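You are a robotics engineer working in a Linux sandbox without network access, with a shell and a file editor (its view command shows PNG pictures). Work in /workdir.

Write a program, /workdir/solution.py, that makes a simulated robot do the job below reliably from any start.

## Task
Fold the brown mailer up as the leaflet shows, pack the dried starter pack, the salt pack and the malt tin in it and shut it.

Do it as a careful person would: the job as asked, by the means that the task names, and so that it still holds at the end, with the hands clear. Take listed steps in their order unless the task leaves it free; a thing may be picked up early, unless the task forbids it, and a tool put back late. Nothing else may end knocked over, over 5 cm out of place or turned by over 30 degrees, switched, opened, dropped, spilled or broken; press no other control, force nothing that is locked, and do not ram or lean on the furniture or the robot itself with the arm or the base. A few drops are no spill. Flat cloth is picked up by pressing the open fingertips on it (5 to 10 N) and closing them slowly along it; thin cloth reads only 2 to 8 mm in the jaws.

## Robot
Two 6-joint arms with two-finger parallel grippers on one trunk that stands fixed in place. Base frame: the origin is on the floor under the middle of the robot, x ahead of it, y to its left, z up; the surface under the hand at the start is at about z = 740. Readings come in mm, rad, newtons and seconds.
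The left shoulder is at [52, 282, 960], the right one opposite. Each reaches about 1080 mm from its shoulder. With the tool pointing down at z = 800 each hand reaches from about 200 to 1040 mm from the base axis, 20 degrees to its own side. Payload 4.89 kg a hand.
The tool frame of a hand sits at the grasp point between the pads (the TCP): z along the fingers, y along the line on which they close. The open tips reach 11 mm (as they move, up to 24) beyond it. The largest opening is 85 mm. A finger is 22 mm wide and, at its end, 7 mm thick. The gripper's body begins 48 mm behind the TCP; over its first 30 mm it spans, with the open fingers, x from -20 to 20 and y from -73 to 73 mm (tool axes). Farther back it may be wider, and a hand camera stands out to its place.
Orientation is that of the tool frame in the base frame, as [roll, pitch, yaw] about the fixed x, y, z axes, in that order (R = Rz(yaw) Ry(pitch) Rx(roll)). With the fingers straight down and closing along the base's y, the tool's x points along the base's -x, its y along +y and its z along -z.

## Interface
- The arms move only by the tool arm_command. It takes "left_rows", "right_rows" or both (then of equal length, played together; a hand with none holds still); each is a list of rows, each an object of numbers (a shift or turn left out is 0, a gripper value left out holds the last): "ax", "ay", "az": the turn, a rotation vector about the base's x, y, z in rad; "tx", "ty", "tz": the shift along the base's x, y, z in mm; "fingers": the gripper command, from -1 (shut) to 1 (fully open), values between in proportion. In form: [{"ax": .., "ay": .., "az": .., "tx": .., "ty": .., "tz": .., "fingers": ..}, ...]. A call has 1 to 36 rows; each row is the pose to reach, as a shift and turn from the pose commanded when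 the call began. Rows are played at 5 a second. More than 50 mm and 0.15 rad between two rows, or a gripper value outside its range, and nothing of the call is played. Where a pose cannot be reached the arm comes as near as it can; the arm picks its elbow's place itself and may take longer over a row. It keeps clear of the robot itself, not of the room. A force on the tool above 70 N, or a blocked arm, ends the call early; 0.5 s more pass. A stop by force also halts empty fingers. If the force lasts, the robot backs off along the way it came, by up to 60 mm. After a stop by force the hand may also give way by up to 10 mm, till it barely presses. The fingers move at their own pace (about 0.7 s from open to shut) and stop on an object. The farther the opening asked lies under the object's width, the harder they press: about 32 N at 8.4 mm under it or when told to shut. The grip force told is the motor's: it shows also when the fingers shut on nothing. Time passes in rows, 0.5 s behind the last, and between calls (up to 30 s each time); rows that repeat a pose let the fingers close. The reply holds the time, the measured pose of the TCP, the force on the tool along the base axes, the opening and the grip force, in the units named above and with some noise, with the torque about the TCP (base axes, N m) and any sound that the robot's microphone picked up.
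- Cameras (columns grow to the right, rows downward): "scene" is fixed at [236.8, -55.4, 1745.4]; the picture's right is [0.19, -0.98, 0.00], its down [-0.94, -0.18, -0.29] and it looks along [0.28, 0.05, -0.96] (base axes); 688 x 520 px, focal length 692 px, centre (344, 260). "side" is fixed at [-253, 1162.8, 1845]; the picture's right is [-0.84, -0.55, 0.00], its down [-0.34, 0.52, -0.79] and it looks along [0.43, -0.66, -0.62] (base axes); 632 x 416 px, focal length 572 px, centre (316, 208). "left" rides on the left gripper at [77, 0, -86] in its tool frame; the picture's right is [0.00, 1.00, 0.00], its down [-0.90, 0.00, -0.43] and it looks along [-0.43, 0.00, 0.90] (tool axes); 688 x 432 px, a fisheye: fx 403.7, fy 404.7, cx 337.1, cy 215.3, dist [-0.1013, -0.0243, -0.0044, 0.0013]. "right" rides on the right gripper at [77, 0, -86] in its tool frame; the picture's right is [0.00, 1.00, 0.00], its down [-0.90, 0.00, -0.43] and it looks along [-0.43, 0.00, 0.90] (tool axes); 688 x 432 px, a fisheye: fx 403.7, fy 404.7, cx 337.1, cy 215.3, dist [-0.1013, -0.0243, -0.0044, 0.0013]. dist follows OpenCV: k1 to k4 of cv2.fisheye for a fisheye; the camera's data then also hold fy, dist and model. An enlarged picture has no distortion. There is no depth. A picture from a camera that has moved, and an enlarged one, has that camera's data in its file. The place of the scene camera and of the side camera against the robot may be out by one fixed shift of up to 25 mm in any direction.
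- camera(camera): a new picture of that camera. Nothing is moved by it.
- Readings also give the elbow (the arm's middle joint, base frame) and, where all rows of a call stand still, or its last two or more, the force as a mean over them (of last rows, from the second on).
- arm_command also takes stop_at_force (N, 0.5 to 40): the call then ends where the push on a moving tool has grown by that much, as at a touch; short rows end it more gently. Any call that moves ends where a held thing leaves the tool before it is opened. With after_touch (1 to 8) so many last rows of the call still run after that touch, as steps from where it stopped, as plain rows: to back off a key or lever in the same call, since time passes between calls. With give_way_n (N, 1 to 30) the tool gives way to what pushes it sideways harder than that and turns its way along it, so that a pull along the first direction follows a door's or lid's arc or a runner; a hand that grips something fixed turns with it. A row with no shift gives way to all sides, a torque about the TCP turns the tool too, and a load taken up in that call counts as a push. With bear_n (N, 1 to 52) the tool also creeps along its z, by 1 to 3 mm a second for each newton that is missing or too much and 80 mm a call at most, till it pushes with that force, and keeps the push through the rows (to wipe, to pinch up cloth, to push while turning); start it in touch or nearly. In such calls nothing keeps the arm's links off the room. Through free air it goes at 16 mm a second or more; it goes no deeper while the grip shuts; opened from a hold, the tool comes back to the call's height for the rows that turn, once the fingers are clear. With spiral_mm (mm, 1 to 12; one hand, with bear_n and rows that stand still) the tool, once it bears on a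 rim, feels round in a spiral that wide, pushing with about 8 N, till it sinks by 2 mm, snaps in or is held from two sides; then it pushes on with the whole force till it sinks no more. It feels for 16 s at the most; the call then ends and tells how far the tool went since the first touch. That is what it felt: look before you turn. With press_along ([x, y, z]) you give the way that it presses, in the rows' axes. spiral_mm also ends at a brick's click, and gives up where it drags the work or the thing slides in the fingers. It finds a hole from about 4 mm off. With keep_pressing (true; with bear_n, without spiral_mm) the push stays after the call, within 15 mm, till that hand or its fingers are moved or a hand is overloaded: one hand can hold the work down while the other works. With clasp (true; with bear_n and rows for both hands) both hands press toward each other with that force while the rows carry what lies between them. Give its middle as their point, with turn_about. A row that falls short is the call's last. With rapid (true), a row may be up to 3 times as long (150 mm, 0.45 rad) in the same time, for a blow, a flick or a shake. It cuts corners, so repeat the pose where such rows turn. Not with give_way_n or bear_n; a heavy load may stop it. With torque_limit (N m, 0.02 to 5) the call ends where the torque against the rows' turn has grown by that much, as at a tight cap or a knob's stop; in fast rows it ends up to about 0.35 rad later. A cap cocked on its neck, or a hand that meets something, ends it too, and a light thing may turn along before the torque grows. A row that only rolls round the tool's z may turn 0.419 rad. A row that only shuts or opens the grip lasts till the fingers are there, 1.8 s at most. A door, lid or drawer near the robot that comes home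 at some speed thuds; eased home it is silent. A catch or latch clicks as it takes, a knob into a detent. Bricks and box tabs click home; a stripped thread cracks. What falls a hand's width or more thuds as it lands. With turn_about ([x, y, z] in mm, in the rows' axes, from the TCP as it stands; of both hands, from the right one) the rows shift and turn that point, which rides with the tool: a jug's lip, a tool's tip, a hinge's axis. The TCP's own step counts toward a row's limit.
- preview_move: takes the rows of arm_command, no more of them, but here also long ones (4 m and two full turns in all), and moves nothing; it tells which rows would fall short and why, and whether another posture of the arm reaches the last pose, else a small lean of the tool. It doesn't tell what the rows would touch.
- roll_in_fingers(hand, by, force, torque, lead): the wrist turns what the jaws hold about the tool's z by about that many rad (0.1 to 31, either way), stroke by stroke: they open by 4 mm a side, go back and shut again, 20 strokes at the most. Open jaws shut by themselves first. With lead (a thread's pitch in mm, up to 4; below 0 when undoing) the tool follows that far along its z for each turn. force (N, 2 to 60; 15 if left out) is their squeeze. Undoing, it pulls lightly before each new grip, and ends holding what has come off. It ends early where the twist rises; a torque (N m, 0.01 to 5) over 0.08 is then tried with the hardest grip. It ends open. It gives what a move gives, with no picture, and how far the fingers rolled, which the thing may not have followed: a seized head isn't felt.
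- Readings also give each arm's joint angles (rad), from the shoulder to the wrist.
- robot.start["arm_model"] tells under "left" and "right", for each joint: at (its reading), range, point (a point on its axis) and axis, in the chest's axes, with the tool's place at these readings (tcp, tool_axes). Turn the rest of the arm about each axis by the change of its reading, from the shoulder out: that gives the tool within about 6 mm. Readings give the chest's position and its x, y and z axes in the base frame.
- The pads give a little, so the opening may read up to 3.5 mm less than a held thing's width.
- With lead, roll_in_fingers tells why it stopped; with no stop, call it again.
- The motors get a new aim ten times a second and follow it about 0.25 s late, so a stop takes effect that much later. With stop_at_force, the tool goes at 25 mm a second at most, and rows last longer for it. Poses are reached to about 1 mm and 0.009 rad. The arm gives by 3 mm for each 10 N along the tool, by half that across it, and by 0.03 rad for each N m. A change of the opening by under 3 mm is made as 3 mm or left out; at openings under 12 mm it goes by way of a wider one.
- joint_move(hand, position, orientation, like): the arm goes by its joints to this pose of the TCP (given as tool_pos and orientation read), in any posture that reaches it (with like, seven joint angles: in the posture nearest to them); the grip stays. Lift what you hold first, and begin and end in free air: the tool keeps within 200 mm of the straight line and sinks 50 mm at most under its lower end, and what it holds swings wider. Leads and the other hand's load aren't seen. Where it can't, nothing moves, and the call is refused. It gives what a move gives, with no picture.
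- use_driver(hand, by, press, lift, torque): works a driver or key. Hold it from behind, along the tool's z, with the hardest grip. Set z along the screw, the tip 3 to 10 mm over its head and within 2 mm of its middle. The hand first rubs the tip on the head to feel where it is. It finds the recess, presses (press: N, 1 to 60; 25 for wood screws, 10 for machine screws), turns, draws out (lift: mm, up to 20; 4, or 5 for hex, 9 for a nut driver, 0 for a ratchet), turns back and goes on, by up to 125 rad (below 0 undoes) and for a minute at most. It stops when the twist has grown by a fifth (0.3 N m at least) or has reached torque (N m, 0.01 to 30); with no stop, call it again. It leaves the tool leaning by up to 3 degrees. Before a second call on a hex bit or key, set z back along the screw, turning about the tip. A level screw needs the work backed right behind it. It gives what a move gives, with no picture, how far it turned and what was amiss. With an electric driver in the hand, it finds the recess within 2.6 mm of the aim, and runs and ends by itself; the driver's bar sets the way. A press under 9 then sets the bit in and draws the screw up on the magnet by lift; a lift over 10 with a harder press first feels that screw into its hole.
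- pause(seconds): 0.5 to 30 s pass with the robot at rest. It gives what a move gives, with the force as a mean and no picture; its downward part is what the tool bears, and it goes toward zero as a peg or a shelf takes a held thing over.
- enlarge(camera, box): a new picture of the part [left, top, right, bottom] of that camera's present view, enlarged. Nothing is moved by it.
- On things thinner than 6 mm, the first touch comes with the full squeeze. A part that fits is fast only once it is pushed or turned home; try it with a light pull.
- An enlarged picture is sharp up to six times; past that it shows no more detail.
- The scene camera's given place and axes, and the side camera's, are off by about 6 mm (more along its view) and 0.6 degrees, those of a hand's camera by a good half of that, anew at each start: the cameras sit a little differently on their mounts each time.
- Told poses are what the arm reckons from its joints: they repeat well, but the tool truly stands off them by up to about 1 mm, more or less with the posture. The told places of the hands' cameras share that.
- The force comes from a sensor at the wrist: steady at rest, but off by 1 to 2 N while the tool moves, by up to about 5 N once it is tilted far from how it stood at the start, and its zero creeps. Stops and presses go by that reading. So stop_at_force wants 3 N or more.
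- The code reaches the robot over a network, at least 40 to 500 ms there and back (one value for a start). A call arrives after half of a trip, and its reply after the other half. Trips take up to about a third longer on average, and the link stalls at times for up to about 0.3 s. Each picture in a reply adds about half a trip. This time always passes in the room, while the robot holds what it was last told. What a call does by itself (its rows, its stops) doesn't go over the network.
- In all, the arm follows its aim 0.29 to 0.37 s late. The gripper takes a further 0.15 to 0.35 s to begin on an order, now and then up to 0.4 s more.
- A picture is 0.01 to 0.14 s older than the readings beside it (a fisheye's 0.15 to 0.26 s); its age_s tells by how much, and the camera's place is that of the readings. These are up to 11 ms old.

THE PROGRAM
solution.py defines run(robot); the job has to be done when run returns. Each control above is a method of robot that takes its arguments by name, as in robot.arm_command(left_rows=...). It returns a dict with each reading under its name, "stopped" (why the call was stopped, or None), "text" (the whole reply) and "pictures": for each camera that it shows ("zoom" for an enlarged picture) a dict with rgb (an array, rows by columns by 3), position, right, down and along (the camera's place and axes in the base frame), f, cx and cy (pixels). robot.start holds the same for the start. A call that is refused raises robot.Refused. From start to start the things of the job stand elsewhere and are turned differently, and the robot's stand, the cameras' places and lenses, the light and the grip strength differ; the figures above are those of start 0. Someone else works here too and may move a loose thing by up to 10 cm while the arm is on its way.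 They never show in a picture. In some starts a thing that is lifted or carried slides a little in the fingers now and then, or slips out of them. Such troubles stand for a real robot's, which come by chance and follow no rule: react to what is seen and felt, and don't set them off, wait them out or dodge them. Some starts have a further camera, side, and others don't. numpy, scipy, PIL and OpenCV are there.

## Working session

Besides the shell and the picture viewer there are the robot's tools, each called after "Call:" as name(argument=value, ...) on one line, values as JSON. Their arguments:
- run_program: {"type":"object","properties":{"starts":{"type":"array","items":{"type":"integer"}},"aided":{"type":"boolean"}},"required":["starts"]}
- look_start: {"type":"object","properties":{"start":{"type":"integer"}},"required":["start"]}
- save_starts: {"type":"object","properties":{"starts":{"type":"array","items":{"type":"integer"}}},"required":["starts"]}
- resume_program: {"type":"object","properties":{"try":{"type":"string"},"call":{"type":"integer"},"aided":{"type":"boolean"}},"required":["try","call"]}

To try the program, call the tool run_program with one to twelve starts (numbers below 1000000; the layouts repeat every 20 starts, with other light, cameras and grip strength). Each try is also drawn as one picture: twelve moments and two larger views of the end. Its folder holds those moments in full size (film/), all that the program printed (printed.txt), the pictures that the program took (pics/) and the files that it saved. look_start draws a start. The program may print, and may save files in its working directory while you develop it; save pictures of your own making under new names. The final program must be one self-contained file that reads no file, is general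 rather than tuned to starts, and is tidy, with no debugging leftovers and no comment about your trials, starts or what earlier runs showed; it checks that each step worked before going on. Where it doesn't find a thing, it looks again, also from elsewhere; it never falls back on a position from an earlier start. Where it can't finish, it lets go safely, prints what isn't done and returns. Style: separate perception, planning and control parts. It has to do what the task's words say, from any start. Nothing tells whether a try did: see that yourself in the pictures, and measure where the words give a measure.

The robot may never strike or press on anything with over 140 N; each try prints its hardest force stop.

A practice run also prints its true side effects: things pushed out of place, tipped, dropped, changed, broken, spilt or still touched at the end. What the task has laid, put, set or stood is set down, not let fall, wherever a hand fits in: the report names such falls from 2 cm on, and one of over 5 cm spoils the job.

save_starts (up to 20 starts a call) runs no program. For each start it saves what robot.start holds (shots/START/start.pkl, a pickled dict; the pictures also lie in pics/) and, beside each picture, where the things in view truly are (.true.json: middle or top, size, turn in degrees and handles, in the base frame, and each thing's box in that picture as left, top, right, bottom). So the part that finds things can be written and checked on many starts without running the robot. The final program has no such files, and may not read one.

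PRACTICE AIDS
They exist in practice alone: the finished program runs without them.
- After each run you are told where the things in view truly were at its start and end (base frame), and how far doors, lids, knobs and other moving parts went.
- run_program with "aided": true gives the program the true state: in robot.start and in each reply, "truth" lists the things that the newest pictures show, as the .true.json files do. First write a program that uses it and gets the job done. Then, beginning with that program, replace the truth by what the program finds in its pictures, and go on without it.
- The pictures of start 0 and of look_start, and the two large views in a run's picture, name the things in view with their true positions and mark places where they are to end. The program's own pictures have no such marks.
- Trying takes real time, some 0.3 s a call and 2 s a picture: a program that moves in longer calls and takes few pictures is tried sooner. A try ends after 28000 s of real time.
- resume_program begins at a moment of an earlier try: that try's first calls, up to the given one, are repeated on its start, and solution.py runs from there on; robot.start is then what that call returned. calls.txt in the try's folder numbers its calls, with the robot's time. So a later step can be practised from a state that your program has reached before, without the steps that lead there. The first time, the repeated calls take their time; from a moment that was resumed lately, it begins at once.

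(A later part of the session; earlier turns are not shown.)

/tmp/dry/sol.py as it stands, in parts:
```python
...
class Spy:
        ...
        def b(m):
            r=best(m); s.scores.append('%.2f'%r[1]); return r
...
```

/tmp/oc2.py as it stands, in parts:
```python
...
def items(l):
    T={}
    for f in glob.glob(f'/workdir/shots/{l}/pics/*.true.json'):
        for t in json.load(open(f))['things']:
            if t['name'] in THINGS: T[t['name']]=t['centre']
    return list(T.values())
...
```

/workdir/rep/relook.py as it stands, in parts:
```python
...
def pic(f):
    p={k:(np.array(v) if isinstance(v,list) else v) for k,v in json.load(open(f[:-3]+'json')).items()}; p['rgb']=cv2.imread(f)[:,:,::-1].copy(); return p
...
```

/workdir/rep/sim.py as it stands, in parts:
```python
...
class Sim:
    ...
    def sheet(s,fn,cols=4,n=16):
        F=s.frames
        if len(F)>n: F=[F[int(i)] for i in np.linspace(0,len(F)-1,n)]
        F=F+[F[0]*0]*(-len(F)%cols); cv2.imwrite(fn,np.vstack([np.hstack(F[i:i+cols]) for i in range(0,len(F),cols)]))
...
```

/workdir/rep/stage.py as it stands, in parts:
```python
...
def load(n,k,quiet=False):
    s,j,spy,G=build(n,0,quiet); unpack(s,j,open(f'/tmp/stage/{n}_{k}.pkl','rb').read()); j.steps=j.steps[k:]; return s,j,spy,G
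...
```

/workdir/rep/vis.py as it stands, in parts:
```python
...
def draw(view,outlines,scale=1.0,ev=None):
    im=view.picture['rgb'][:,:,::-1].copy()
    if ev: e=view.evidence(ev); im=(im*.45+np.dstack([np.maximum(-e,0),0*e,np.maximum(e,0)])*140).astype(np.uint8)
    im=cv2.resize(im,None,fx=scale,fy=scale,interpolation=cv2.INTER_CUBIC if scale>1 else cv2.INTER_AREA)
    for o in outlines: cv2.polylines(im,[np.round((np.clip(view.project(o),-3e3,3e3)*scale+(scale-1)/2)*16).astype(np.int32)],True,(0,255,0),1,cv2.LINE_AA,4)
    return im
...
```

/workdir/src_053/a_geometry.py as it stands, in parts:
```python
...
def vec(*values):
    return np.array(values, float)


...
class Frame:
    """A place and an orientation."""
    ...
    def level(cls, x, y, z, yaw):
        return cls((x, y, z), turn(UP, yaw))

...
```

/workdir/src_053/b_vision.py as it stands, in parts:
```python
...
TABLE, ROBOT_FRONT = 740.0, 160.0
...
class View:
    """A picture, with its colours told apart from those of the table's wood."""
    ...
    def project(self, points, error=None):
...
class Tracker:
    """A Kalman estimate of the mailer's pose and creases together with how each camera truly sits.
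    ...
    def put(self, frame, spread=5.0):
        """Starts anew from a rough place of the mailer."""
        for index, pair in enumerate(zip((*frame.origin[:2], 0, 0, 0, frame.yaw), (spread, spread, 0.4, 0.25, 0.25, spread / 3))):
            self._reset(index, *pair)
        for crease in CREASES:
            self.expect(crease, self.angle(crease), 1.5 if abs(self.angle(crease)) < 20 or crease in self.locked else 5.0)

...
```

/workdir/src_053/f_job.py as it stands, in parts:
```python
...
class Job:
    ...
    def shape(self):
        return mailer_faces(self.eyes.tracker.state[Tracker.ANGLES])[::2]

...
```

```bash
cd /workdir; cat src/f_job.py; cat rep/relook.py; ls rep
```

```text
# ======================================================================================
# The job: each step is done, looked at and, if need be, done again
# ======================================================================================

# For each thing: where along the box it is set down, and how far it is then pushed toward its side wall. The
# packs leave room beside them for the lid's wings, and between them for the tin, though not for the fingers.
PACKING = {"dried starter pack": (-22, -28), "salt pack": (22, 31), "malt tin": (3, 0)}
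LOOKOUTS = [Frame.level(x, y, TABLE, -90) for x, y in ((560, 0), (560, -150), (320, -150), (320, 0))]
TRIES, PACKING_TRIES = 3, 8


class Job:
    def __init__(self, robot):
        self.hands, self.eyes = Hands(robot), Eyes(robot)
        self.folder, self.planner = Folder(self.hands), Planner(self.hands.arms)
        self.places = {name: [] for name in THINGS}
        self.station = None
        self.steps = [
            ("finding the blank and the things", self.survey),
            ("raising the front and back walls", self.fold_walls),
            ("folding in the ears", self.fold_ears),
            ("raising the outer side walls", self.raise_sides),
            ("locking the side walls", self.lock_sides),
            ("packing the three things", self.pack_all),
            ("folding the lid's flap and wings", self.fold_lid),
            ("shutting the lid", self.shut),
        ]

    def do(self):
        while self.steps:
            self.steps[0][1]()
            self.steps.pop(0)
        self.folder.clear()

    # --- looking and trying again ---

    @property
    def box(self):
        return self.folder.box

    def angle(self, crease):
        return self.eyes.tracker.angle(crease)

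    def shape(self):
        return mailer_faces(self.eyes.tracker.state[Tracker.ANGLES])[::2]

    def look(self, *creases):
        cameras = [hand for hand in SIDE if self.folder.doing[hand] in ("parked", "peering")]
        self.folder.box = self.eyes.measure_mailer(self.box, cameras, creases)

    def look_afresh(self, *creases):
        """Clears the hands away and finds the mailer again, wherever it now lies."""
        self.folder.clear()
        try:
            self.look(*creases)
        except Trouble:
            self.folder.box = self.eyes.seek_mailer()
            self.look(*creases)

    def attempt(self, action, done, creases=(), tries=TRIES):
        """Repeats an action, which is told the number of its try, until it is seen to be done."""
        for count in range(tries):
            try:
                action(count)
                if done():
                    return
                reason = "it did not come out as it should"
            except Trouble as trouble:
                reason = str(trouble)
            self.look_afresh(*creases)
            if done():
                return
            print(f"{self.steps[0][0]}: {reason}")
        raise Trouble(reason)

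    def fold(self, action, *wanted):
        """Attempts an action after which each crease of the (crease, usual angle, least angle) given has to stand."""
        creases = [crease for crease, _, _ in wanted]
        done = lambda: all(self.angle(crease) >= least for crease, _, least in wanted)

        def act(count):
            action(count)
            for crease, usual, _ in wanted:
                self.eyes.tracker.expect(crease, usual, 5.0)
            self.look(*creases)

        self.attempt(act, done, creases)

    def hold(self, hand, under_flap=False):
        """Has this hand hold the mailer at its station by the front wall, and the other one wait beside it."""
        folder = self.folder
        folder.let_go(OTHER[hand])
        if folder.doing[hand] != "pinching":
            folder.let_go(hand)
            self.look("front")
            if under_flap:
                folder.hold_under_flap(hand)
            else:
                folder.hold_front(hand, self.angle("front"))
            self.eyes.tracker.expect("front", 88, 2.0)
            self.look()
        route = self.planner.route(self.box, self.station, self.shape())
        if route:
            folder.aside(OTHER[hand])
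            folder.carry(hand, route)
            folder.park(OTHER[hand])
            self.look()

    def choose_station(self, stage):
        self.station = self.planner.station(stage, self.shape())

    # --- the steps ---

    def survey(self):
        for count in range(TRIES):
            try:
                return self.gauge()
            except Trouble as trouble:
                reason = str(trouble)
                print(f"{self.steps[0][0]}: {reason}")
        raise Trouble(reason)

    def gauge(self):
        """Looks at the blank with all cameras, to learn how these sit, and maps the table."""
        eyes, folder = self.eyes, self.folder
        eyes.tracker = Tracker()
        folder.clear()
        folder.box = rough = eyes.seek_mailer()
        first = True
        for hand in SIDE:
            for pose in self.planner.viewpoints(hand, rough):
                folder.swing(hand, rough.inverse() * pose)
                self.hands.wait(0.5)
                eyes.gauge_hand(hand, rough, first)
                first = False
            folder.aside(hand)
        again = eyes.seek_mailer()
        if first or np.linalg.norm(again.origin - rough.origin) > 9 or abs(wrap(again.yaw - rough.yaw)) > 4:
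            raise Trouble("the blank was moved")
        eyes.gauge_scene(again)
        folder.box = eyes.tracker.frame
        self.map_table()

    def map_table(self):
        """With both hands aside: where the things lie that are still to be packed, and where the table is free."""
        views = [self.eyes.view(camera) for camera in CAMERAS]
        self.places = {name: self.eyes.seek_thing(name) for name in self.places}
        things = [each[0].world(thing_outline(name, 0)) for name, each in self.places.items() if each]
        self.planner.table = TableMap(views, self.eyes.tracker.outlines(), things)
        self.places = {name: self.on_table(each) for name, each in self.places.items()}

    def on_table(self, places):
        return [each for each in places if self.planner.overhang(each.origin) < 15]

    def fold_walls(self):
        folder = self.folder

        def prise(count):
            for _ in range(3):
                overhang = self.planner.overhang(self.box.world(PRISING_SPOT))
                if overhang > 0:
                    folder.drag(overhang + 8)
                    self.look_afresh()
            planned = self.box
            lifter, u, axes = self.planner.prise(planned)
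            folder.hold_down(OTHER[lifter], HOLDING_SPOT, axes, 0, 47 + 2 * count)
            folder.peer_at_edge(lifter, u)
            self.look()
            if np.linalg.norm(self.box.origin - planned.origin) > 15:
                raise Trouble("the blank was moved")
            folder.prise_front_wall(lifter, u, 21 + 1.5 * count)
            folder.clear()

        def slide(count):
            self.map_table()
            self.choose_station("walls")
            for _ in range(3):
                if not self.at_station():
                    route = self.planner.route(self.box, self.station, self.shape())
                    folder.slide(*self.planner.slide(self.box, route), self.angle("front"))
                    self.look_afresh("front")

        def front(count):
            folder.let_go("left")
            folder.fold_front_wall(self.angle("front"), 145 + 3 * count)

        def back(count):
            folder.fold_back_wall(145 + 5 * count)

        self.fold(prise, ("front", 58, 35))
        self.attempt(slide, self.at_station, ["front"])
        self.fold(front, ("front", 88, 70))
        self.fold(back, ("back", 78, 62), ("front", 84, 66))

    def at_station(self):
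        return np.linalg.norm(self.box.origin - self.station.origin) < 25 and abs(wrap(self.box.yaw - self.station.yaw)) < 6

    def fold_ears(self):
        self.choose_station("sides")
        for hand in SIDE:
            def back(count):
                self.hold(OTHER[hand])
                self.folder.fold_ear(hand, 1, 10 * count)

            def front(count):
                self.hold(OTHER[hand])
                self.folder.fold_ear(hand, -1, 10 * count)
                self.folder.peer_at_front_ear(hand)

            self.fold(back, (f"{hand} back ear", 88, 60))
            self.fold(front, (f"{hand} front ear", 88, 60))

    def raise_sides(self):
        for hand in ("right", "left"):
            def side(count):
                self.hold(OTHER[hand])
                self.folder.raise_side(hand)

            self.fold(side, (f"{hand} outer", 45, 28))

    def lock_sides(self):
        folder, tracker = self.folder, self.eyes.tracker
        for hand in ("right", "left"):
            creases = [f"{hand} {name}" for name in ("outer", "top", "inner")]

            def lock(count):
                folder.let_go(hand)
                if folder.doing[OTHER[hand]] != "pinching":
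                    folder.let_go(OTHER[hand])
                    self.look("back")
                    folder.hold_back(OTHER[hand], min(self.angle("back"), 90))
                    tracker.expect("back", 90, 2.0)
                    self.look()
                bent = self.angle(creases[1]) + self.angle(creases[2])
                folder.roll(hand, self.angle(creases[0]), bent if bent > 20 else 0)
                for crease, sprung_back in zip(creases, (52, 42, 66)):
                    tracker.expect(crease, sprung_back, 5.0)
                folder.seat(hand)
                folder.let_go(OTHER[hand])

            if hand == "right":
                folder.let_go("right")
            self.fold(lock, *zip(creases, (90, 89, 91), (80, 0, 0)))  # left alone, only a locked wall stands upright
            for crease in [*creases, "front", "back", f"{hand} front ear", f"{hand} back ear"]:
                tracker.expect(crease, 90, 2.0)
            tracker.locked |= {*creases, "front", "back"}

        for hand in SIDE:
            def level(count):
                folder.let_go(hand)
                folder.level_top(hand)
                folder.let_go(hand)

            self.fold(level)

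    def pack_all(self):
        for name, (u, push) in PACKING.items():
            self.pack(name, vec(u, -2, 0), push)
            del self.places[name]

    def grasp(self, name, place):
        return self.planner.grasp(name, place, self.eyes.tracker.outlines())

    def make_room(self, name):
        """Takes the box back to where the right hand reaches it, and a thing that lies close by it away from it."""
        self.map_table()
        if not self.at_station():
            self.hold("left")
            self.folder.let_go("left")
        for place in self.places[name][:1]:
            u, v, _ = self.box.local(place.origin)
            if 100 < u < 190 and abs(v) < 130:
                self.folder.draw_away(place)
                self.folder.clear()
                self.map_table()

    def find_thing(self, name):
        """The thing's exact place, from close by; where it isn't as last seen, the whole table is searched."""
        def from_above(places):
            for place in places:
                for _ in range(3):
                    self.folder.hover(self.grasp(name, place).moved(UP * 100))
                    near, place = place, self.eyes.measure_thing(name, place, "right")
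                    if place is None:
                        break
                    if np.linalg.norm(place.origin - near.origin) < 25:
                        return place
            return None

        place = from_above(self.places[name][:1])
        if place is None:
            self.folder.clear()
            self.eyes.view("scene")
            seen = [self.eyes.measure_thing(name, each, "scene") for each in self.on_table(self.eyes.seek_thing(name))]
            seen = [each for each in seen if each]
            place = from_above(seen + LOOKOUTS) or (seen[0] if seen else None)
        if place is None:
            raise Trouble(f"the {name} was not found")
        self.places[name] = [place]
        return place

    def pack(self, name, spot, push):
        folder, width = self.folder, THINGS[name][0]

        def inside():
            self.look()
            return self.eyes.sees_inside(name, self.box)

        def stow(count):
            if count:
                self.make_room(name)
            folder.pick(self.grasp(name, self.find_thing(name)), width, (22, 22, 11)[count % 3])
            self.look()
            folder.put(packing_grip(name).moved(spot + UP * CARD), width, 0 if push else GRIP_DEPTH + 1.5)
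            if push:
                face = spot - U * np.sign(push) * width / 2
                folder.shove(face, face + U * push)
            folder.leave_box()

        self.attempt(stow, inside, tries=PACKING_TRIES)

    def fold_lid(self):
        folder = self.folder
        folder.clear()
        self.map_table()
        self.choose_station("lid")

        def flap(count):
            self.hold("right")
            folder.fold_flap()

        self.fold(flap, ("flap", 46, 25))
        for hand in SIDE:
            def wing(count):
                self.hold(OTHER[hand], under_flap=True)
                folder.fold_wing(hand, 166 + 5 * count)

            self.fold(wing, (f"{hand} wing", 93, 84))

    def shut(self):
        folder = self.folder
        self.station = Frame.level(*self.station.origin, 0)

        def close(count):
            if self.angle("lid") < 20:
                if not self.at_station():
                    self.hold("left", under_flap=True)
                    folder.clear()
                    self.look()
                folder.back_stop()
                folder.park("right")
                self.look()
                folder.tuck_in()
                folder.press_lid(66.5)
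            elif self.angle("flap") > 65 and self.angle("lid") > 60:
                folder.swing("right", on_lid(self.angle("lid"))[0].moved(UP * 60), 80)
                folder.press_lid(self.angle("lid") - 6)
            else:
                raise Trouble("the flap lies outside the front wall")
            folder.let_go("left")

        self.fold(close, ("lid", 91, 85), ("flap", 88, 65))


def run(robot):
    job = Job(robot)
    try:
        job.do()
        print("The mailer is folded, packed and shut.")
    except (Trouble, robot.Refused) as trouble:
        print(f"Stopped: {trouble}. Not done: {'; '.join(name for name, _ in job.steps) or 'clearing the hands'}.")
        try:
            job.folder.clear()
        except (Trouble, robot.Refused) as trouble:
            print(f"The hands could not be taken clear: {trouble}.")
"""relook.py rundir n [creases]: repeats the look whose last picture is call n, from the saved state; draws evidence."""
from vis import *
import os
def load(d):
    S=pickle.load(open(d+'/saved.pkl','rb')); F=sorted(glob.glob(d+'/pics/*.png'),key=lambda f:int(f.split('/')[-1].split('_')[0]))
    F=[f for f in F if not f.split('/')[-1].startswith('000')]; assert len(F)==len(S),(len(F),len(S)); return S,F
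def pic(f):
    p={k:(np.array(v) if isinstance(v,list) else v) for k,v in json.load(open(f[:-3]+'json')).items()}; p['rgb']=cv2.imread(f)[:,:,::-1].copy(); return p
def views(d,n):
    S,F=load(d); i=[k for k,s in enumerate(S) if s['n']==n][0]; j=i
    while S[j]['cam']!='scene': j-=1
    T=Tracker(); T.state[:]=S[j]['state']; T.covariance[22:,22:]*=0.1
    return T,[View(S[k]['cam'],pic(F[k]),T) for k in range(j,i+1)],S[i]['truth']
if __name__=='__main__':
    T,V_,tr=views(sys.argv[1],int(sys.argv[2])); cre=sys.argv[3:]; before={c:T.angle(c) for c in cre}; T.put(T.frame)
    for c in cre:
        T.expect(c,before[c],5.); idx=6+CREASES.index(c)
        for v in V_:
            o=[]
            for a in range(0,101,7): s=T.state.copy(); s[idx]=a; o.append(T.agreement([v],s))
            print(c,v.camera,(np.array(o)-max(o)).round().astype(int))
        T.scan(V_,c); print('scan',T.angle(c))
    print('L',T.update(V_),{c:round(T.angle(c)) for c in CREASES})
    sheet([draw(v,T.outlines(),.75,'mailer') for v in V_],3)
arm.py
bench.py
c138.py
calls.py
clear.py
dev.py
dry.py
ed.py
evalcol.py
evalseek.py
feas.py
full.py
ins.py
jar.py
map.py
occl.py
prs.py
relook.py
res.py
seatlog.py
seen.py
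sim.py
st.py
stage.py
vis.py
```

```bash
cd /workdir; ls runs/053_start162/pics | tr '\n' ' '; cat rep/vis.py; cat rep/evalseek.py; cat rep/evalcol.py; ls runs | tr '\n' ' ' | cut -c1-3000
```

```text
000_left.json 000_left.png 000_right.json 000_right.png 000_scene.json 000_scene.png 000_side.json 000_side.png 004_scene.json 004_scene.png 008_left.json 008_left.png 012_left.json 012_left.png 018_right.json 018_right.png 022_right.json 022_right.png 025_scene.json 025_scene.png 026_scene.json 026_scene.png 027_left.json 027_left.png 028_right.json 028_right.png 041_zoom.json 041_zoom.png 050_zoom.json 050_zoom.png 051_right.json 051_right.png 077_zoom.json 077_zoom.png 078_scene.json 078_scene.png 079_left.json 079_left.png 080_right.json 080_right.png 094_zoom.json 094_zoom.png 110_zoom.json 110_zoom.png 111_left.json 111_left.png 142_zoom.json 142_zoom.png 143_left.json 143_left.png 144_right.json 144_right.png 145_zoom.json 145_zoom.png 146_left.json 146_left.png 148_right.json 148_right.png 155_zoom.json 155_zoom.png 156_left.json 156_left.png 161_zoom.json 161_zoom.png 162_left.json 162_left.png 169_zoom.json 169_zoom.png 170_left.json 170_left.png 179_zoom.json 179_zoom.png 180_left.json 180_left.png 185_zoom.json 185_zoom.png 186_left.json 186_left.png 187_right.json 187_right.png 195_zoom.json 195_zoom.png 196_right.json 196_right.png 203_zoom.json 203_zoom.png 204_right.json 204_right.png 213_zoom.json 213_zoom.png 214_right.json 214_right.png 224_zoom.json 224_zoom.png 225_right.json 225_right.png 229_zoom.json 229_zoom.png 230_left.json 230_left.png 231_right.json 231_right.png 237_zoom.json 237_zoom.png 238_left.json 238_left.png 247_zoom.json 247_zoom.png 248_left.json 248_left.png 252_zoom.json 252_zoom.png 253_left.json 253_left.png 254_right.json 254_right.png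 261_zoom.json 261_zoom.png 262_right.json 262_right.png 274_zoom.json 274_zoom.png 275_left.json 275_left.png 287_zoom.json 287_zoom.png 288_right.json 288_right.png 299_zoom.json 299_zoom.png 300_left.json 300_left.png 301_right.json 301_right.png 309_zoom.json 309_zoom.png 310_left.json 310_left.png 311_right.json 311_right.png 314_right.json 314_right.png 319_zoom.json 319_zoom.png 320_zoom.json 320_zoom.png 321_zoom.json 321_zoom.png 322_scene.json 322_scene.png 323_left.json 323_left.png 324_right.json 324_right.png 327_right.json 327_right.png 334_zoom.json 334_zoom.png 335_zoom.json 335_zoom.png 336_zoom.json 336_zoom.png 337_scene.json 337_scene.png 338_left.json 338_left.png 339_right.json 339_right.png 342_right.json 342_right.png 346_scene.json 346_scene.png 347_zoom.json 347_zoom.png 348_zoom.json 348_zoom.png 351_right.json 351_right.png 354_right.json 354_right.png 357_right.json 357_right.png 360_right.json 360_right.png 364_zoom.json 364_zoom.png 365_zoom.json 365_zoom.png 366_zoom.json 366_zoom.png 367_scene.json 367_scene.png 368_left.json 368_left.png 369_right.json 369_right.png 372_right.json 372_right.png 376_zoom.json 376_zoom.png 377_zoom.json 377_zoom.png 378_zoom.json 378_zoom.png 379_scene.json 379_scene.png 380_left.json 380_left.png 381_right.json 381_right.png 384_right.json 384_right.png 388_scene.json 388_scene.png 389_zoom.json 389_zoom.png 390_zoom.json 390_zoom.png 393_right.json 393_right.png 396_right.json 396_right.png 399_right.json 399_right.png 402_right.json 402_right.png 406_zoom.json 406_zoom.png 407_zoom.json 407_zoom.png 408_zoom.json 408_zoom.png 409_scene.json 409_scene.png 410_left.json 410_left.png 411_right.json 411_right.png 414_right.json 414_right.png 418_scene.json 418_scene.png 419_zoom.json 419_zoom.png 420_zoom.json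 420_zoom.png 423_right.json 423_right.png 426_right.json 426_right.png 429_right.json 429_right.png 432_right.json 432_right.png 436_zoom.json 436_zoom.png 437_zoom.json 437_zoom.png 438_zoom.json 438_zoom.png 439_scene.json 439_scene.png 440_left.json 440_left.png 441_right.json 441_right.png 444_right.json 444_right.png 448_scene.json 448_scene.png 449_zoom.json 449_zoom.png 450_zoom.json 450_zoom.png 453_right.json 453_right.png 456_right.json 456_right.png 459_right.json 459_right.png 462_right.json 462_right.png 466_zoom.json 466_zoom.png 467_zoom.json 467_zoom.png 468_zoom.json 468_zoom.png 469_scene.json 469_scene.png 470_left.json 470_left.png 471_right.json 471_right.png 474_right.json 474_right.png 478_scene.json 478_scene.png 479_zoom.json 479_zoom.png 480_zoom.json 480_zoom.png 483_right.json 483_right.png 486_right.json 486_right.png 489_right.json 489_right.png 492_right.json 492_right.png 495_right.json 495_right.png 499_zoom.json 499_zoom.png 500_zoom.json 500_zoom.png 501_zoom.json 501_zoom.png """Offline helpers for the vision tests."""
import sys,pickle,time,json,glob,numpy as np,cv2
np.set_printoptions(precision=1,suppress=True,linewidth=200)
for p in ['a_geometry','b_vision']: exec(compile(open(f'/workdir/src/{p}.py').read(),p,'exec'),globals())
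def truth(n):
    T={}
    for f in glob.glob(f'/workdir/shots/{n}/pics/*.true.json'):
        t=json.load(open(f)); T.update({x['name']:x for x in (t if isinstance(t,list) else t['things'])})
    return T
def draw(view,outlines,scale=1.0,ev=None):
    im=view.picture['rgb'][:,:,::-1].copy()
    if ev: e=view.evidence(ev); im=(im*.45+np.dstack([np.maximum(-e,0),0*e,np.maximum(e,0)])*140).astype(np.uint8)
    im=cv2.resize(im,None,fx=scale,fy=scale,interpolation=cv2.INTER_CUBIC if scale>1 else cv2.INTER_AREA)
    for o in outlines: cv2.polylines(im,[np.round((np.clip(view.project(o),-3e3,3e3)*scale+(scale-1)/2)*16).astype(np.int32)],True,(0,255,0),1,cv2.LINE_AA,4)
    return im
def sheet(ims,cols,fn='/workdir/view/a.png'):
    H=max(i.shape[0] for i in ims); W=max(i.shape[1] for i in ims); ims=[np.pad(i,((0,H-i.shape[0]),(0,W-i.shape[1]),(0,0))) for i in ims]; ims+=[ims[0]*0]*(-len(ims)%cols)
    cv2.imwrite(fn,np.vstack([np.hstack(ims[i:i+cols]) for i in range(0,len(ims),cols)]))
from relook import *
from multiprocessing import Pool
def one(d):
    n=d.split('/')[-1]; T=truth(n); st=pickle.load(open(d+'/start.pkl','rb'))
    class R:
        def camera(s,camera): return st
    E=Eyes(R()); f=E.seek_mailer(); m=T['brown mailer']; off=(f.origin-m['centre'])[:2]; o=[n,'%.0f'%wrap(f.yaw-m['yaw'])]
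    for k in THINGS:
        M=E.match_thing(E.scene,k,Frame.level(480,50,TABLE,-90),(320,500),2.5); (a,s1),(b,s2)=M.best(),M.best()
        o.append('%.2f/%.2f e%.0f'%(s1,s2,np.linalg.norm((a.origin-T[k]['centre'])[:2]-off)))
    return o
if __name__=='__main__':
    R=Pool(2).map(one,sorted(glob.glob('shots/[0-9]*')))
    for o in R:
        if any(float(x[:4])<.6 or int(x.split('e')[1])>9 for x in o[2:]) or abs(int(o[1]))>3: print(*o)
    print(len(R),'min',[min(o[k][:4] for o in R) for k in (2,3,4)])
from relook import *
from multiprocessing import Pool
def one(d):
    S,F=load(d); res={}
    for i,s in enumerate(S[:-1]):
        if i<8 or F[i].endswith('scene.png') or (i%2 and len(S)>60): continue
        j=i+1
        while j<len(S)-1 and S[j]['cam']!='scene': j+=1
        T=Tracker(); T.state[:]=S[j]['state']
        if np.abs(S[j]['state'][:22]-s['state'][:22]).max()>6 or abs(T.state[0])<1: continue
        v=View(s['cam'],pic(F[i]),T); rgb=cv2.GaussianBlur(v.picture['rgb'].astype(np.float32),(0,0),.9); lg=np.log(rgb+6); Y=lg[...,1]-lg[...,2]
        m=paint([v.project(o) for o in T.outlines()],v.shape); wood=(rgb[...,1]>55)&(v.yellow>-.09)&(v.yellow<.34)&(v.red<.3)&(v.red>-.05)
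        out=(cv2.dilate(m,np.ones((41,41),np.uint8))>0)&(cv2.dilate(m,np.ones((13,13),np.uint8))==0)&wood; ins=(cv2.erode(m,np.ones((9,9),np.uint8))>0)&wood
        if out.sum()>1500 and ins.sum()>1500: res.setdefault(s['cam'],[]).append((v.card[out].mean(),v.table[ins].mean(),s['n']))
    return d[5:]+' '+' | '.join('%s %.0f/%.0f max %.0f/%.0f@%d,%d'%(c[0],*(100*np.mean(r,0)[:2]),*(100*np.max(r,0)[:2]),*np.array(r)[np.argmax(r,0)[:2],2]) for c,r in sorted(res.items()))
if __name__=='__main__': print('\n'.join(Pool(2).map(one,sys.argv[1:])))
002_start1 003_start15 004_start15 005_start15 007_start115 007_start15 007_start35 007_start55 007_start75 007_start95 008_start15 008_start35 008_start55 009_start15 009_start35 010_start15 011_start15 011_start35 011_start55 011_start75 012_start15 012_start35 012_start55 012_start75 013_start15 013_start35 014_start15 014_start35 015_start15 015_start35 016_start15 016_start35 017_start15 018_start15 019_start15 020_start15 021_start15 022_start15 023_start15 024_start15 025_start0 026_start20 026_start21 026_start26 026_start28 026_start34 026_start38 027_start22 027_start23 027_start36 027_start39 027_start58 028_start39 029_start39 030_start37 030_start42 030_start43 030_start45 030_start46 030_start54 030_start59 030_start78 031_start59 032_start59 033_start42 034_start42 035_start59 036_start59 037_start255 037_start60 037_start61 037_start64 037_start66 037_start67 037_start69 037_start70 037_start71 037_start72 037_start73 037_start77 038_start72 039_start72 040_start72 041_start72 042_start72 043_start72 044_start82 044_start83 044_start85 044_start86 044_start88 044_start90 044_start92 044_start94 044_start95 044_start96 044_start98 044_start99 045_start100 045_start101 045_start102 045_start104 045_start106 045_start107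 045_start109 045_start112 045_start113 045_start117 045_start118 045_start90 046_start103 046_start105 046_start108 046_start110 046_start111 046_start114 046_start116 046_start119 046_start120 046_start122 046_start138 046_start275 047_start138 048_start138 049_start138 050_start116 050_start121 050_start123 050_start124 050_start125 050_start126 050_start127 050_start129 050_start132 050_start133 050_start137 050_start138 051_start128 051_start130 051_start131 051_start134 051_start139 051_start140 051_start141 051_start142 051_start143 051_start144 051_start145 051_start295 052_start140 052_start146 052_start147 052_start148 052_start149 052_start150 052_start151 052_start152 052_start153 052_start154 052_start157 052_start295 053_start156 053_start158 053_start159 053_start160 053_start161 053_start162 053_start163 053_start164 053_start165 053_start166 053_start167 053_start168 sol_030.py sol_037.py sol_044.py sol_045.py sol_046.py sol_050.py sol_051.py sol_052.py sol_053.py 
```

```bash
cd /workdir; cat > rep/g162.py <<'E'
from relook import *
d='runs/053_start162/pics/'
ims=[]
for f in ['314_right','327_right','342_right','360_right','347_zoom','322_scene']:
    p=pic(d+f+'.png'); T=Tracker(); T.put(Frame.level(520,200,TABLE,0))
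    v=View('scene' if 'right' not in f else 'right',p,T)
    c=v.project(vec(270,-150,765)).round().astype(int)
    print(f,c, p['rgb'].shape)
    a=draw(v,[],1.0); b=draw(v,[],1.0,'dried starter pack')
    x0=np.clip(c[0]-110,0,a.shape[1]-220); y0=np.clip(c[1]-110,0,a.shape[0]-220)
    ims+= [cv2.resize(np.hstack([a[y0:y0+220,x0:x0+220],b[y0:y0+220,x0:x0+220]]),None,fx=1.5,fy=1.5)]
sheet(ims,2)
E
./r rep/g162.py
```

```text
314_right [342 171] (432, 688, 3)
327_right [337 171] (432, 688, 3)
342_right [342 171] (432, 688, 3)
360_right [ 74 104] (432, 688, 3)
347_zoom [290 266] (520, 688, 3)
322_scene [396 371] (520, 688, 3)
```

View /workdir/view/a.png

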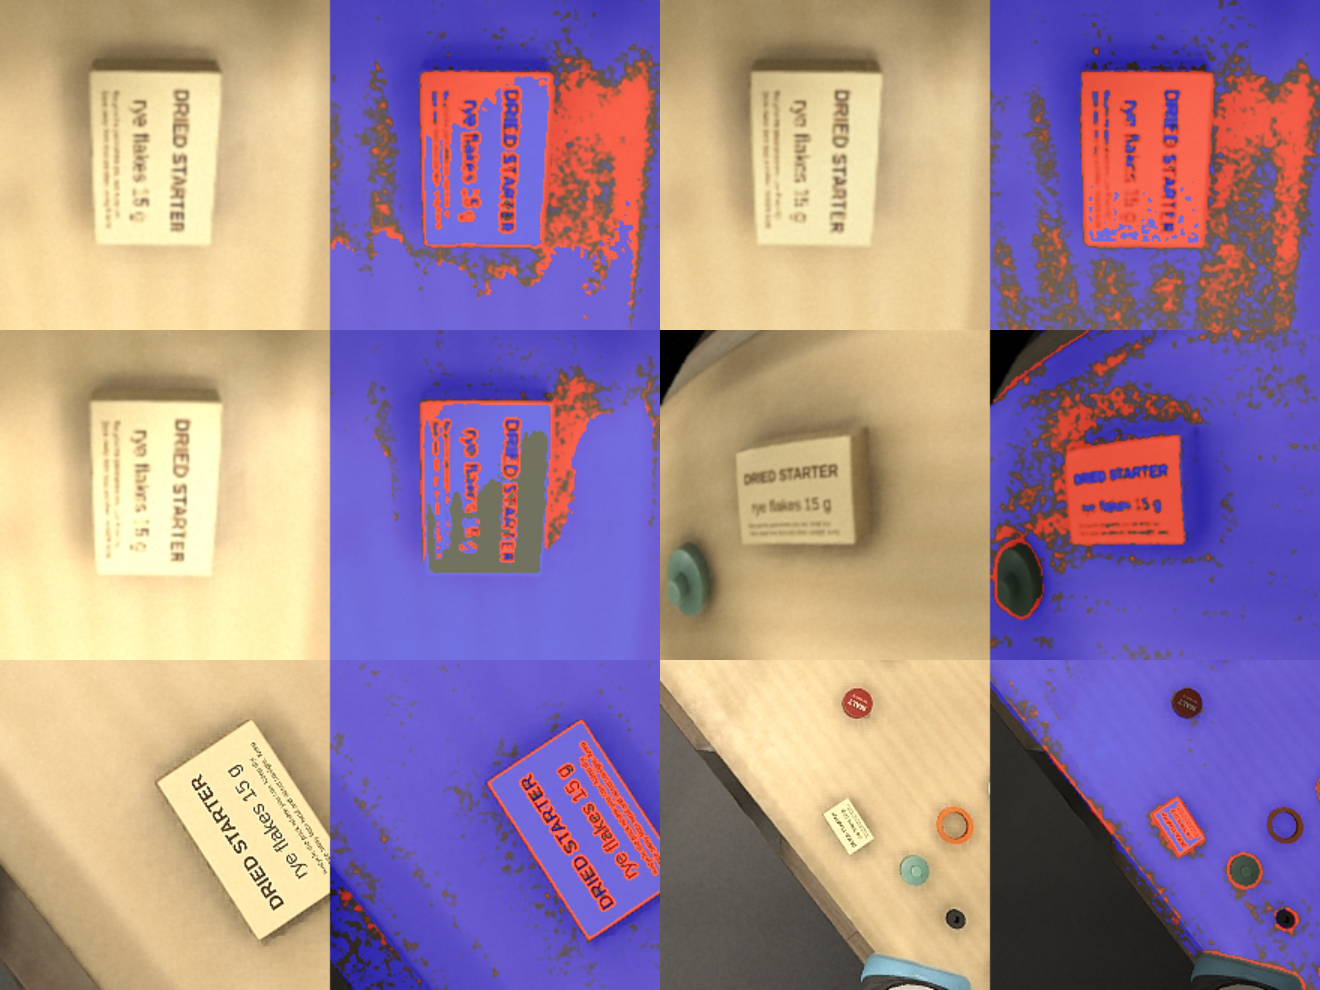

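```bash
cd /workdir; cat src/x_dev.py; grep -n "THING\|def thing_outline" -A0 src/a_geometry.py; grep -n "def thing_outline" -A10 src/a_geometry.py; ls runs/*/saved.pkl | wc -l; python3 - <<'E'
import pickle
S=pickle.load(open('runs/052_start147/saved.pkl','rb'))
print(len(S)); s=S[-20]; print({k:(v if k!='state' else None) for k,v in s.items()})
E
```

```text
# ---------------- development only ----------------
import pickle, traceback
np.set_printoptions(precision=1, suppress=True, linewidth=250)
def short(n): return ''.join(w[0] for w in n.split()) if n!='lid' else n
PIV={'back wall':(0,51.6),'front wall':(0,-51.6),'left outer wall':(-93.4,0),'right outer wall':(93.4,0)}
MINE={'fw':'front','bw':'back','lid':'lid','tf':'flap',**{h[0]+k:f'{h} {n}' for h in SIDE for k,n in dict(be='back ear',fe='front ear',lw='wing',ow='outer',wt='top',iw='inner').items()}}
class Spy:
    def __init__(s,robot):
        s.r=robot; s.T={}; s.n=0; s.t=0; s.f=open('log.txt','w'); s.g=open('all.txt','w'); s.ang={}; s.saved=[]; s.job=None; s.pics=[]
    def say(s,*a): print('%4d t%3.0f'%(s.n,s.t),*a,file=s.f,flush=True)
    def __getattr__(s,n):
        f=getattr(s.r,n)
        if n in('start','Refused'): return f
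        def g(**k):
            s.n+=1; r=f(**k); s.t=r.get('time',s.t); now={t['name'].replace('brown mailer ',''):t for t in r.get('truth',[])}
            s.T={**s.T,**now} if n in('camera','enlarge') else now
            if n in('camera','enlarge'): s.pics.append(s.n); s.saved.append(dict(n=s.n,cam=k['camera'],truth=now,state=s.job.eyes.tracker.state.copy()))
            else:
                x=' | '.join(l for l in r['text'].split('\n') if l.strip() and not l.startswith(('time','left_','right_','chest','left joints allow','right joints allow','stops so far','hardest press')) and 'as much as was asked' not in l)
                print(s.n,'t%.0f'%s.t,n,*[(h[0],np.round(r[h+'_tool_pos']).tolist(),np.round(r[h+'_force']).tolist(),r[h+'_gripper_width']) for h in SIDE],*['%s=%.0f'%(short(k),v['now']) for k,v in now.items() if 'now' in v and short(k) in MINE],file=s.g,flush=True)
                if x: s.say('    >',(x or r['stopped'])[:230])
            return r
        return g
    def fit(s):
        T=s.T; A=[];B=[]
        for k,p in PIV.items():
            if k in T and 'pivot' in T[k]: A.append(p); B.append(T[k]['pivot'][:2])
        if 'brown mailer' in T:
            m=T['brown mailer']
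            for e in(-1,0,1): A.append((e*60,0)); B.append(np.array(m['centre'][:2])+e*60*vec(cos(m['yaw']),sin(m['yaw'])))
        if len(A)<2: return None
        A=np.array(A,float);B=np.array(B,float); a,b=(A-A.mean(0))@[1,1j],(B-B.mean(0))@[1,1j]; z=np.sum(b*a.conj()); z/=abs(z); c=B.mean(0)@[1,1j]-z*(A.mean(0)@[1,1j])
        return Frame.level(c.real,c.imag,740,np.degrees(np.angle(z)))
    def state(s,est=False):
        j=s.job; f=s.fit(); now={short(k):round(v['now']) for k,v in s.T.items() if 'now' in v and short(k) in MINE}; out=[]
        ch={k:v for k,v in now.items() if abs(v-s.ang.get(k,0))>=3}; s.ang.update(ch)
        if f and j.box: d=f.local(j.box.origin); out.append('err(%.1f %.1f %.1f)'%(d[0],d[1],wrap(j.box.yaw-f.yaw)))
        m=s.T.get('brown mailer',{})
        if m and m.get('tilt',0)>2: out.append('tilt%.0f'%m['tilt'])
        out+=['%s=%d'%x for x in ch.items()]
        if est: out+=['[%s~%d/%d]'%(k,j.angle(MINE[k]),v) for k,v in now.items() if abs(j.angle(MINE[k])-v)>5]
        else: out+=['%s%s w%.1f'%(k[0].upper(),j.hands.force(k)@j.box.axes,j.hands.opening(k)) for k in SIDE if j.box and j.folder.doing[k] in('pinching','pressing')]
        return ' '.join(out)
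    def watch(s,job):
        s.job=job
        def wrapup(o,name,after):
            f=getattr(o,name)
            def g(*a,**k):
                try: r=f(*a,**k)
                except Trouble as e: s.say('!!',name,e,s.state()); raise
                after(name,a,r); return r
            setattr(o,name,g)
        fr=lambda f:f and '%.0f %.0f %.0f'%(*f.origin[:2],f.yaw)
        for n in 'drag draw_away hold_down hold_front hold_under_flap hold_back back_stop carry prise_front_wall slide fold_front_wall scoop fold_back_wall fold_ear fold_wing raise_side roll seat pick put shove fold_flap tuck_in press_lid put_back'.split():
            wrapup(job.folder,n,lambda n,a,r:s.say(' ',n,a[0] if a and isinstance(a[0],str) else '',s.state(),'w%.1f'%job.hands.opening('right') if n=='pick' else ''))
        upd=Tracker.update
        def update(k,v): s.L=0; s.L=upd(k,v); return s.L
        Tracker.update=update
        wrapup(job,'look',lambda n,a,r:s.say('look',fr(job.box),'L%d'%s.L,s.state(True)))
        wrapup(job,'gauge',lambda n,a,r:s.say('gauged',fr(job.box),s.state(True),job.eyes.tracker.state[22:].reshape(3,6).round(1).tolist()))
        wrapup(job,'map_table',lambda n,a,r:(s.say('map edge %.0f back %.0f'%(job.planner.table.edge.mean(),job.planner.table.back),{k[:4]:[fr(x) for x in v] for k,v in job.places.items()}),pickle.dump(dict(vars(job.planner.table)),open('map%d.pkl'%s.n,'wb'))))
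        wrapup(job.planner,'station',lambda n,a,r:s.say('station',a[0],fr(r)))
        wrapup(job.planner,'prise',lambda n,a,r:s.say('plan',r[0],r[1],r[2][:,2]*10))
        wrapup(job.planner,'slide',lambda n,a,r:s.say('plan slide',r[0],len(r[2]),'of',len(a[1]),fr(r[2][-1])))
        def thing(n,a,r):
            t=s.T.get(a[0]); s.say('thing',a[0][:4],fr(r),t and r and 'err %s %.0f'%((r.origin-t['centre'])[:2],wrap(r.yaw+90-t['yaw'],180)))
        wrapup(job.eyes,'measure_thing',thing)
        wrapup(job.eyes,'sees_inside',lambda n,a,r:s.say('inside',a[0][:4],r,[(k[:4],(s.fit() or job.box).local(s.T[k]['centre']),round(s.T[k].get('tilt',0))) for k in THINGS if k in s.T]))
        best=Matches.best
        def b(m):
            r=best(m); s.scores.append('%.2f'%r[1]); return r
        s.scores=[]; Matches.best=b; say=s.say
        def say2(*a): say(*a,'sc '+','.join(s.scores[-9:]) if s.scores else ''); s.scores.clear()
        s.say=say2
_run,_Job=run,Job
def run(robot):
    global Job
    spy=Spy(robot)
    def Job(r): j=_Job(r); spy.watch(j); globals().get('tweak',lambda *a:0)(j,spy); return j
    try: _run(spy)
    except Exception: traceback.print_exc(); spy.say(traceback.format_exc())
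    finally: pickle.dump(spy.saved,open('saved.pkl','wb')); spy.say('end',spy.state(True))
174:THINGS = {"malt tin": (46.0, None), "dried starter pack": (45.0, 70.0), "salt pack": (40.0, 65.0)}
175:THING_HEIGHT = 17.0
--
178:def thing_outline(name, z):
--
180:    width, length = THINGS[name]
178:def thing_outline(name, z):
179-    """A thing's outline at this height, its width along x."""
180-    width, length = THINGS[name]
181-    if length:
182-        outline = dotted(both_halves([(width / 2, -length / 2), (width / 2, length / 2)]))
183-    else:
184-        outline = width / 2 * np.c_[cos(np.arange(0, 360, 15)), sin(np.arange(0, 360, 15))]
185-    return np.insert(outline, 2, z, axis=1)
91
166
{'n': 525, 'cam': 'left', 'truth': {'brown mailer': {'name': 'brown mailer', 'centre': [440.0, 222.0, 743.0], 'size': [186.0, 103.0, 3.0], 'yaw': -90.0, 'tilt': 1, 'foot_top_z': [740.0, 745.0]}, 'dried starter pack': {'name': 'dried starter pack', 'centre': [437.0, 270.0, 752.0], 'size': [70.0, 45.0, 17.0], 'yaw': 0.0, 'tilt': 1, 'foot_top_z': [743.0, 762.0]}, 'inside': {'name': 'brown mailer inside', 'top': [444.0, 222.0, 744.0], 'size': [142.0, 76.0], 'yaw': -90.0}, 'salt pack': {'name': 'salt pack', 'centre': [438.0, 169.0, 752.0], 'size': [65.0, 40.0, 17.0], 'yaw': 0.0, 'tilt': 1, 'foot_top_z': [743.0, 762.0]}, 'malt tin': {'name': 'malt tin', 'centre': [439.0, 219.0, 752.0], 'size': [46.0, 46.0, 17.0], 'yaw': 135.0, 'tilt': 1, 'foot_top_z': [743.0, 762.0]}, 'front wall': {'name': 'brown mailer front wall', 'centre': [388.0, 222.0, 772.0], 'moves': 'turns', 'axis': [0.0, 1.0, 0.0], 'pivot': [389.0, 222.0, 741.0], 'now': 89.3, 'shut_open': [90.0, 0.0]}, 'right wall top': {'name': 'brown mailer right wall top', 'centre': [439.0, 132.0, 803.0], 'moves': 'turns', 'axis': [-1.0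, 0.0, -0.02], 'pivot': [439.0, 128.0, 803.0], 'now': 94.0, 'shut_open': [90.0, 0.0]}, 'right inner wall': {'name': 'brown mailer right inner wall', 'centre': [439.0, 136.0, 773.0], 'handles': [[440.0, 136.0, 751.0]], 'moves': 'turns', 'axis': [-1.0, 0.0, -0.02], 'pivot': [439.0, 135.0, 803.0], 'now': 85.3, 'shut_open': [90.0, 0.0]}, 'right outer wall': {'name': 'brown mailer right outer wall', 'centre': [439.0, 129.0, 773.0], 'moves': 'turns', 'axis': [-1.0, 0.0, -0.02], 'pivot': [440.0, 129.0, 743.0], 'now': 89.6, 'shut_open': [90.0, 0.0]}, 'right back ear': {'name': 'brown mailer right back ear', 'centre': [468.0, 132.0, 772.0], 'handles': [[452.0, 132.0, 768.0]], 'moves': 'turns', 'axis': [0.01, 0.0, -1.0], 'pivot': [491.0, 132.0, 775.0], 'now': 89.4, 'shut_open': [90.0, 0.0]}, 'back wall': {'name': 'brown mailer back wall', 'centre': [491.0, 222.0, 774.0], 'moves': 'turns', 'axis': [0.0, -1.0, 0.0], 'pivot': [492.0, 222.0, 744.0], 'now': 89.4, 'shut_open': [90.0, 0.0]}, 'right lid wing': {'name': 'brown mailer right lid wing', 'centre': [489.0, 118.0, 855.0], 'handles': [[489.0, 96.0, 864.0]], 'moves': 'turns', 'axis': [0.02, 0.0, -1.0], 'pivot': [490.0, 140.0, 853.0], 'now': 0.4, 'shut_open': [90.0, 0.0]}, 'lid': {'name': 'brown mailer lid', 'centre': [490.0, 222.0, 855.0], 'moves': 'turns', 'axis': [0.0, -1.0, 0.0], 'pivot': [491.0, 222.0, 805.0], 'now': 0.6, 'shut_open': [90.0, 0.0]}, 'left front ear': {'name': 'brown mailer left front ear', 'centre': [411.0, 312.0, 771.0], 'handles': [[428.0, 312.0, 768.0]], 'moves': 'turns', 'axis': [0.03, 0.0, -1.0], 'pivot': [388.0, 312.0, 773.0], 'now': 89.4, 'shut_open': [90.0, 0.0]}, 'left inner wall': {'name': 'brown mailer left inner wall', 'centre': [440.0, 309.0, 773.0], 'handles': [[440.0, 308.0, 751.0]], 'moves': 'turns',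 'axis': [1.0, 0.0, 0.02], 'pivot': [439.0, 309.0, 803.0], 'now': 84.5, 'shut_open': [90.0, 0.0]}, 'left wall top': {'name': 'brown mailer left wall top', 'centre': [439.0, 312.0, 803.0], 'moves': 'turns', 'axis': [1.0, 0.0, 0.02], 'pivot': [439.0, 316.0, 804.0], 'now': 94.8, 'shut_open': [90.0, 0.0]}}, 'state': None}
```

```bash
cd /workdir; cat > rep/mkset.py <<'E'
from relook import *
out=[]
for d in sorted(glob.glob('runs/0[345]*_start*')):
    if not os.path.exists(d+'/saved.pkl'): continue
    try: S,F=load(d)
    except Exception as e: continue
    if not S or len(S[0]['state'])!=len(Tracker().state): continue
    seen={}
    for s,f in zip(S,F):
        t=s['truth'].get('dried starter pack')
        if not t or abs(s['state'][0])<1: continue
        j=json.load(open(f[:-3]+'json')); kind=f.split('_')[-1][:-4]; c=np.array(t['centre']); dist=np.linalg.norm(np.array(j['position'])-c)
        m=s['truth'].get('brown mailer'); inbox=m and np.linalg.norm(c[:2]-m['centre'][:2])<80 and c[2]<760
        if kind=='right' and dist<240 and c[2]<752 and not inbox: k='hover'
        elif kind=='scene' and c[2]<752 and not inbox: k='scene'
        elif kind=='zoom' and inbox and j['f']>1900 and s['truth'].get('lid',{}).get('now',0)<20: k='box'
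        elif kind=='zoom' and not inbox and j['f']>1900 and c[2]<752 and np.linalg.norm(c[:2]-s['state'][:2])>150: k='notbox'
        else: continue
        seen[k]=seen.get(k,0)+1
        if seen[k]<=(1 if k!='hover' else 2): out.append(dict(f=f,kind=k,state=s['state'],t=t))
pickle.dump(out,open('/tmp/starter_set.pkl','wb'))
from collections import Counter
print(Counter(o['kind'] for o in out), len({o['f'].split('/')[1] for o in out}))
E
./r rep/mkset.py
```

```text
Counter({'hover': 117, 'scene': 67, 'box': 63, 'notbox': 54}) 67
```

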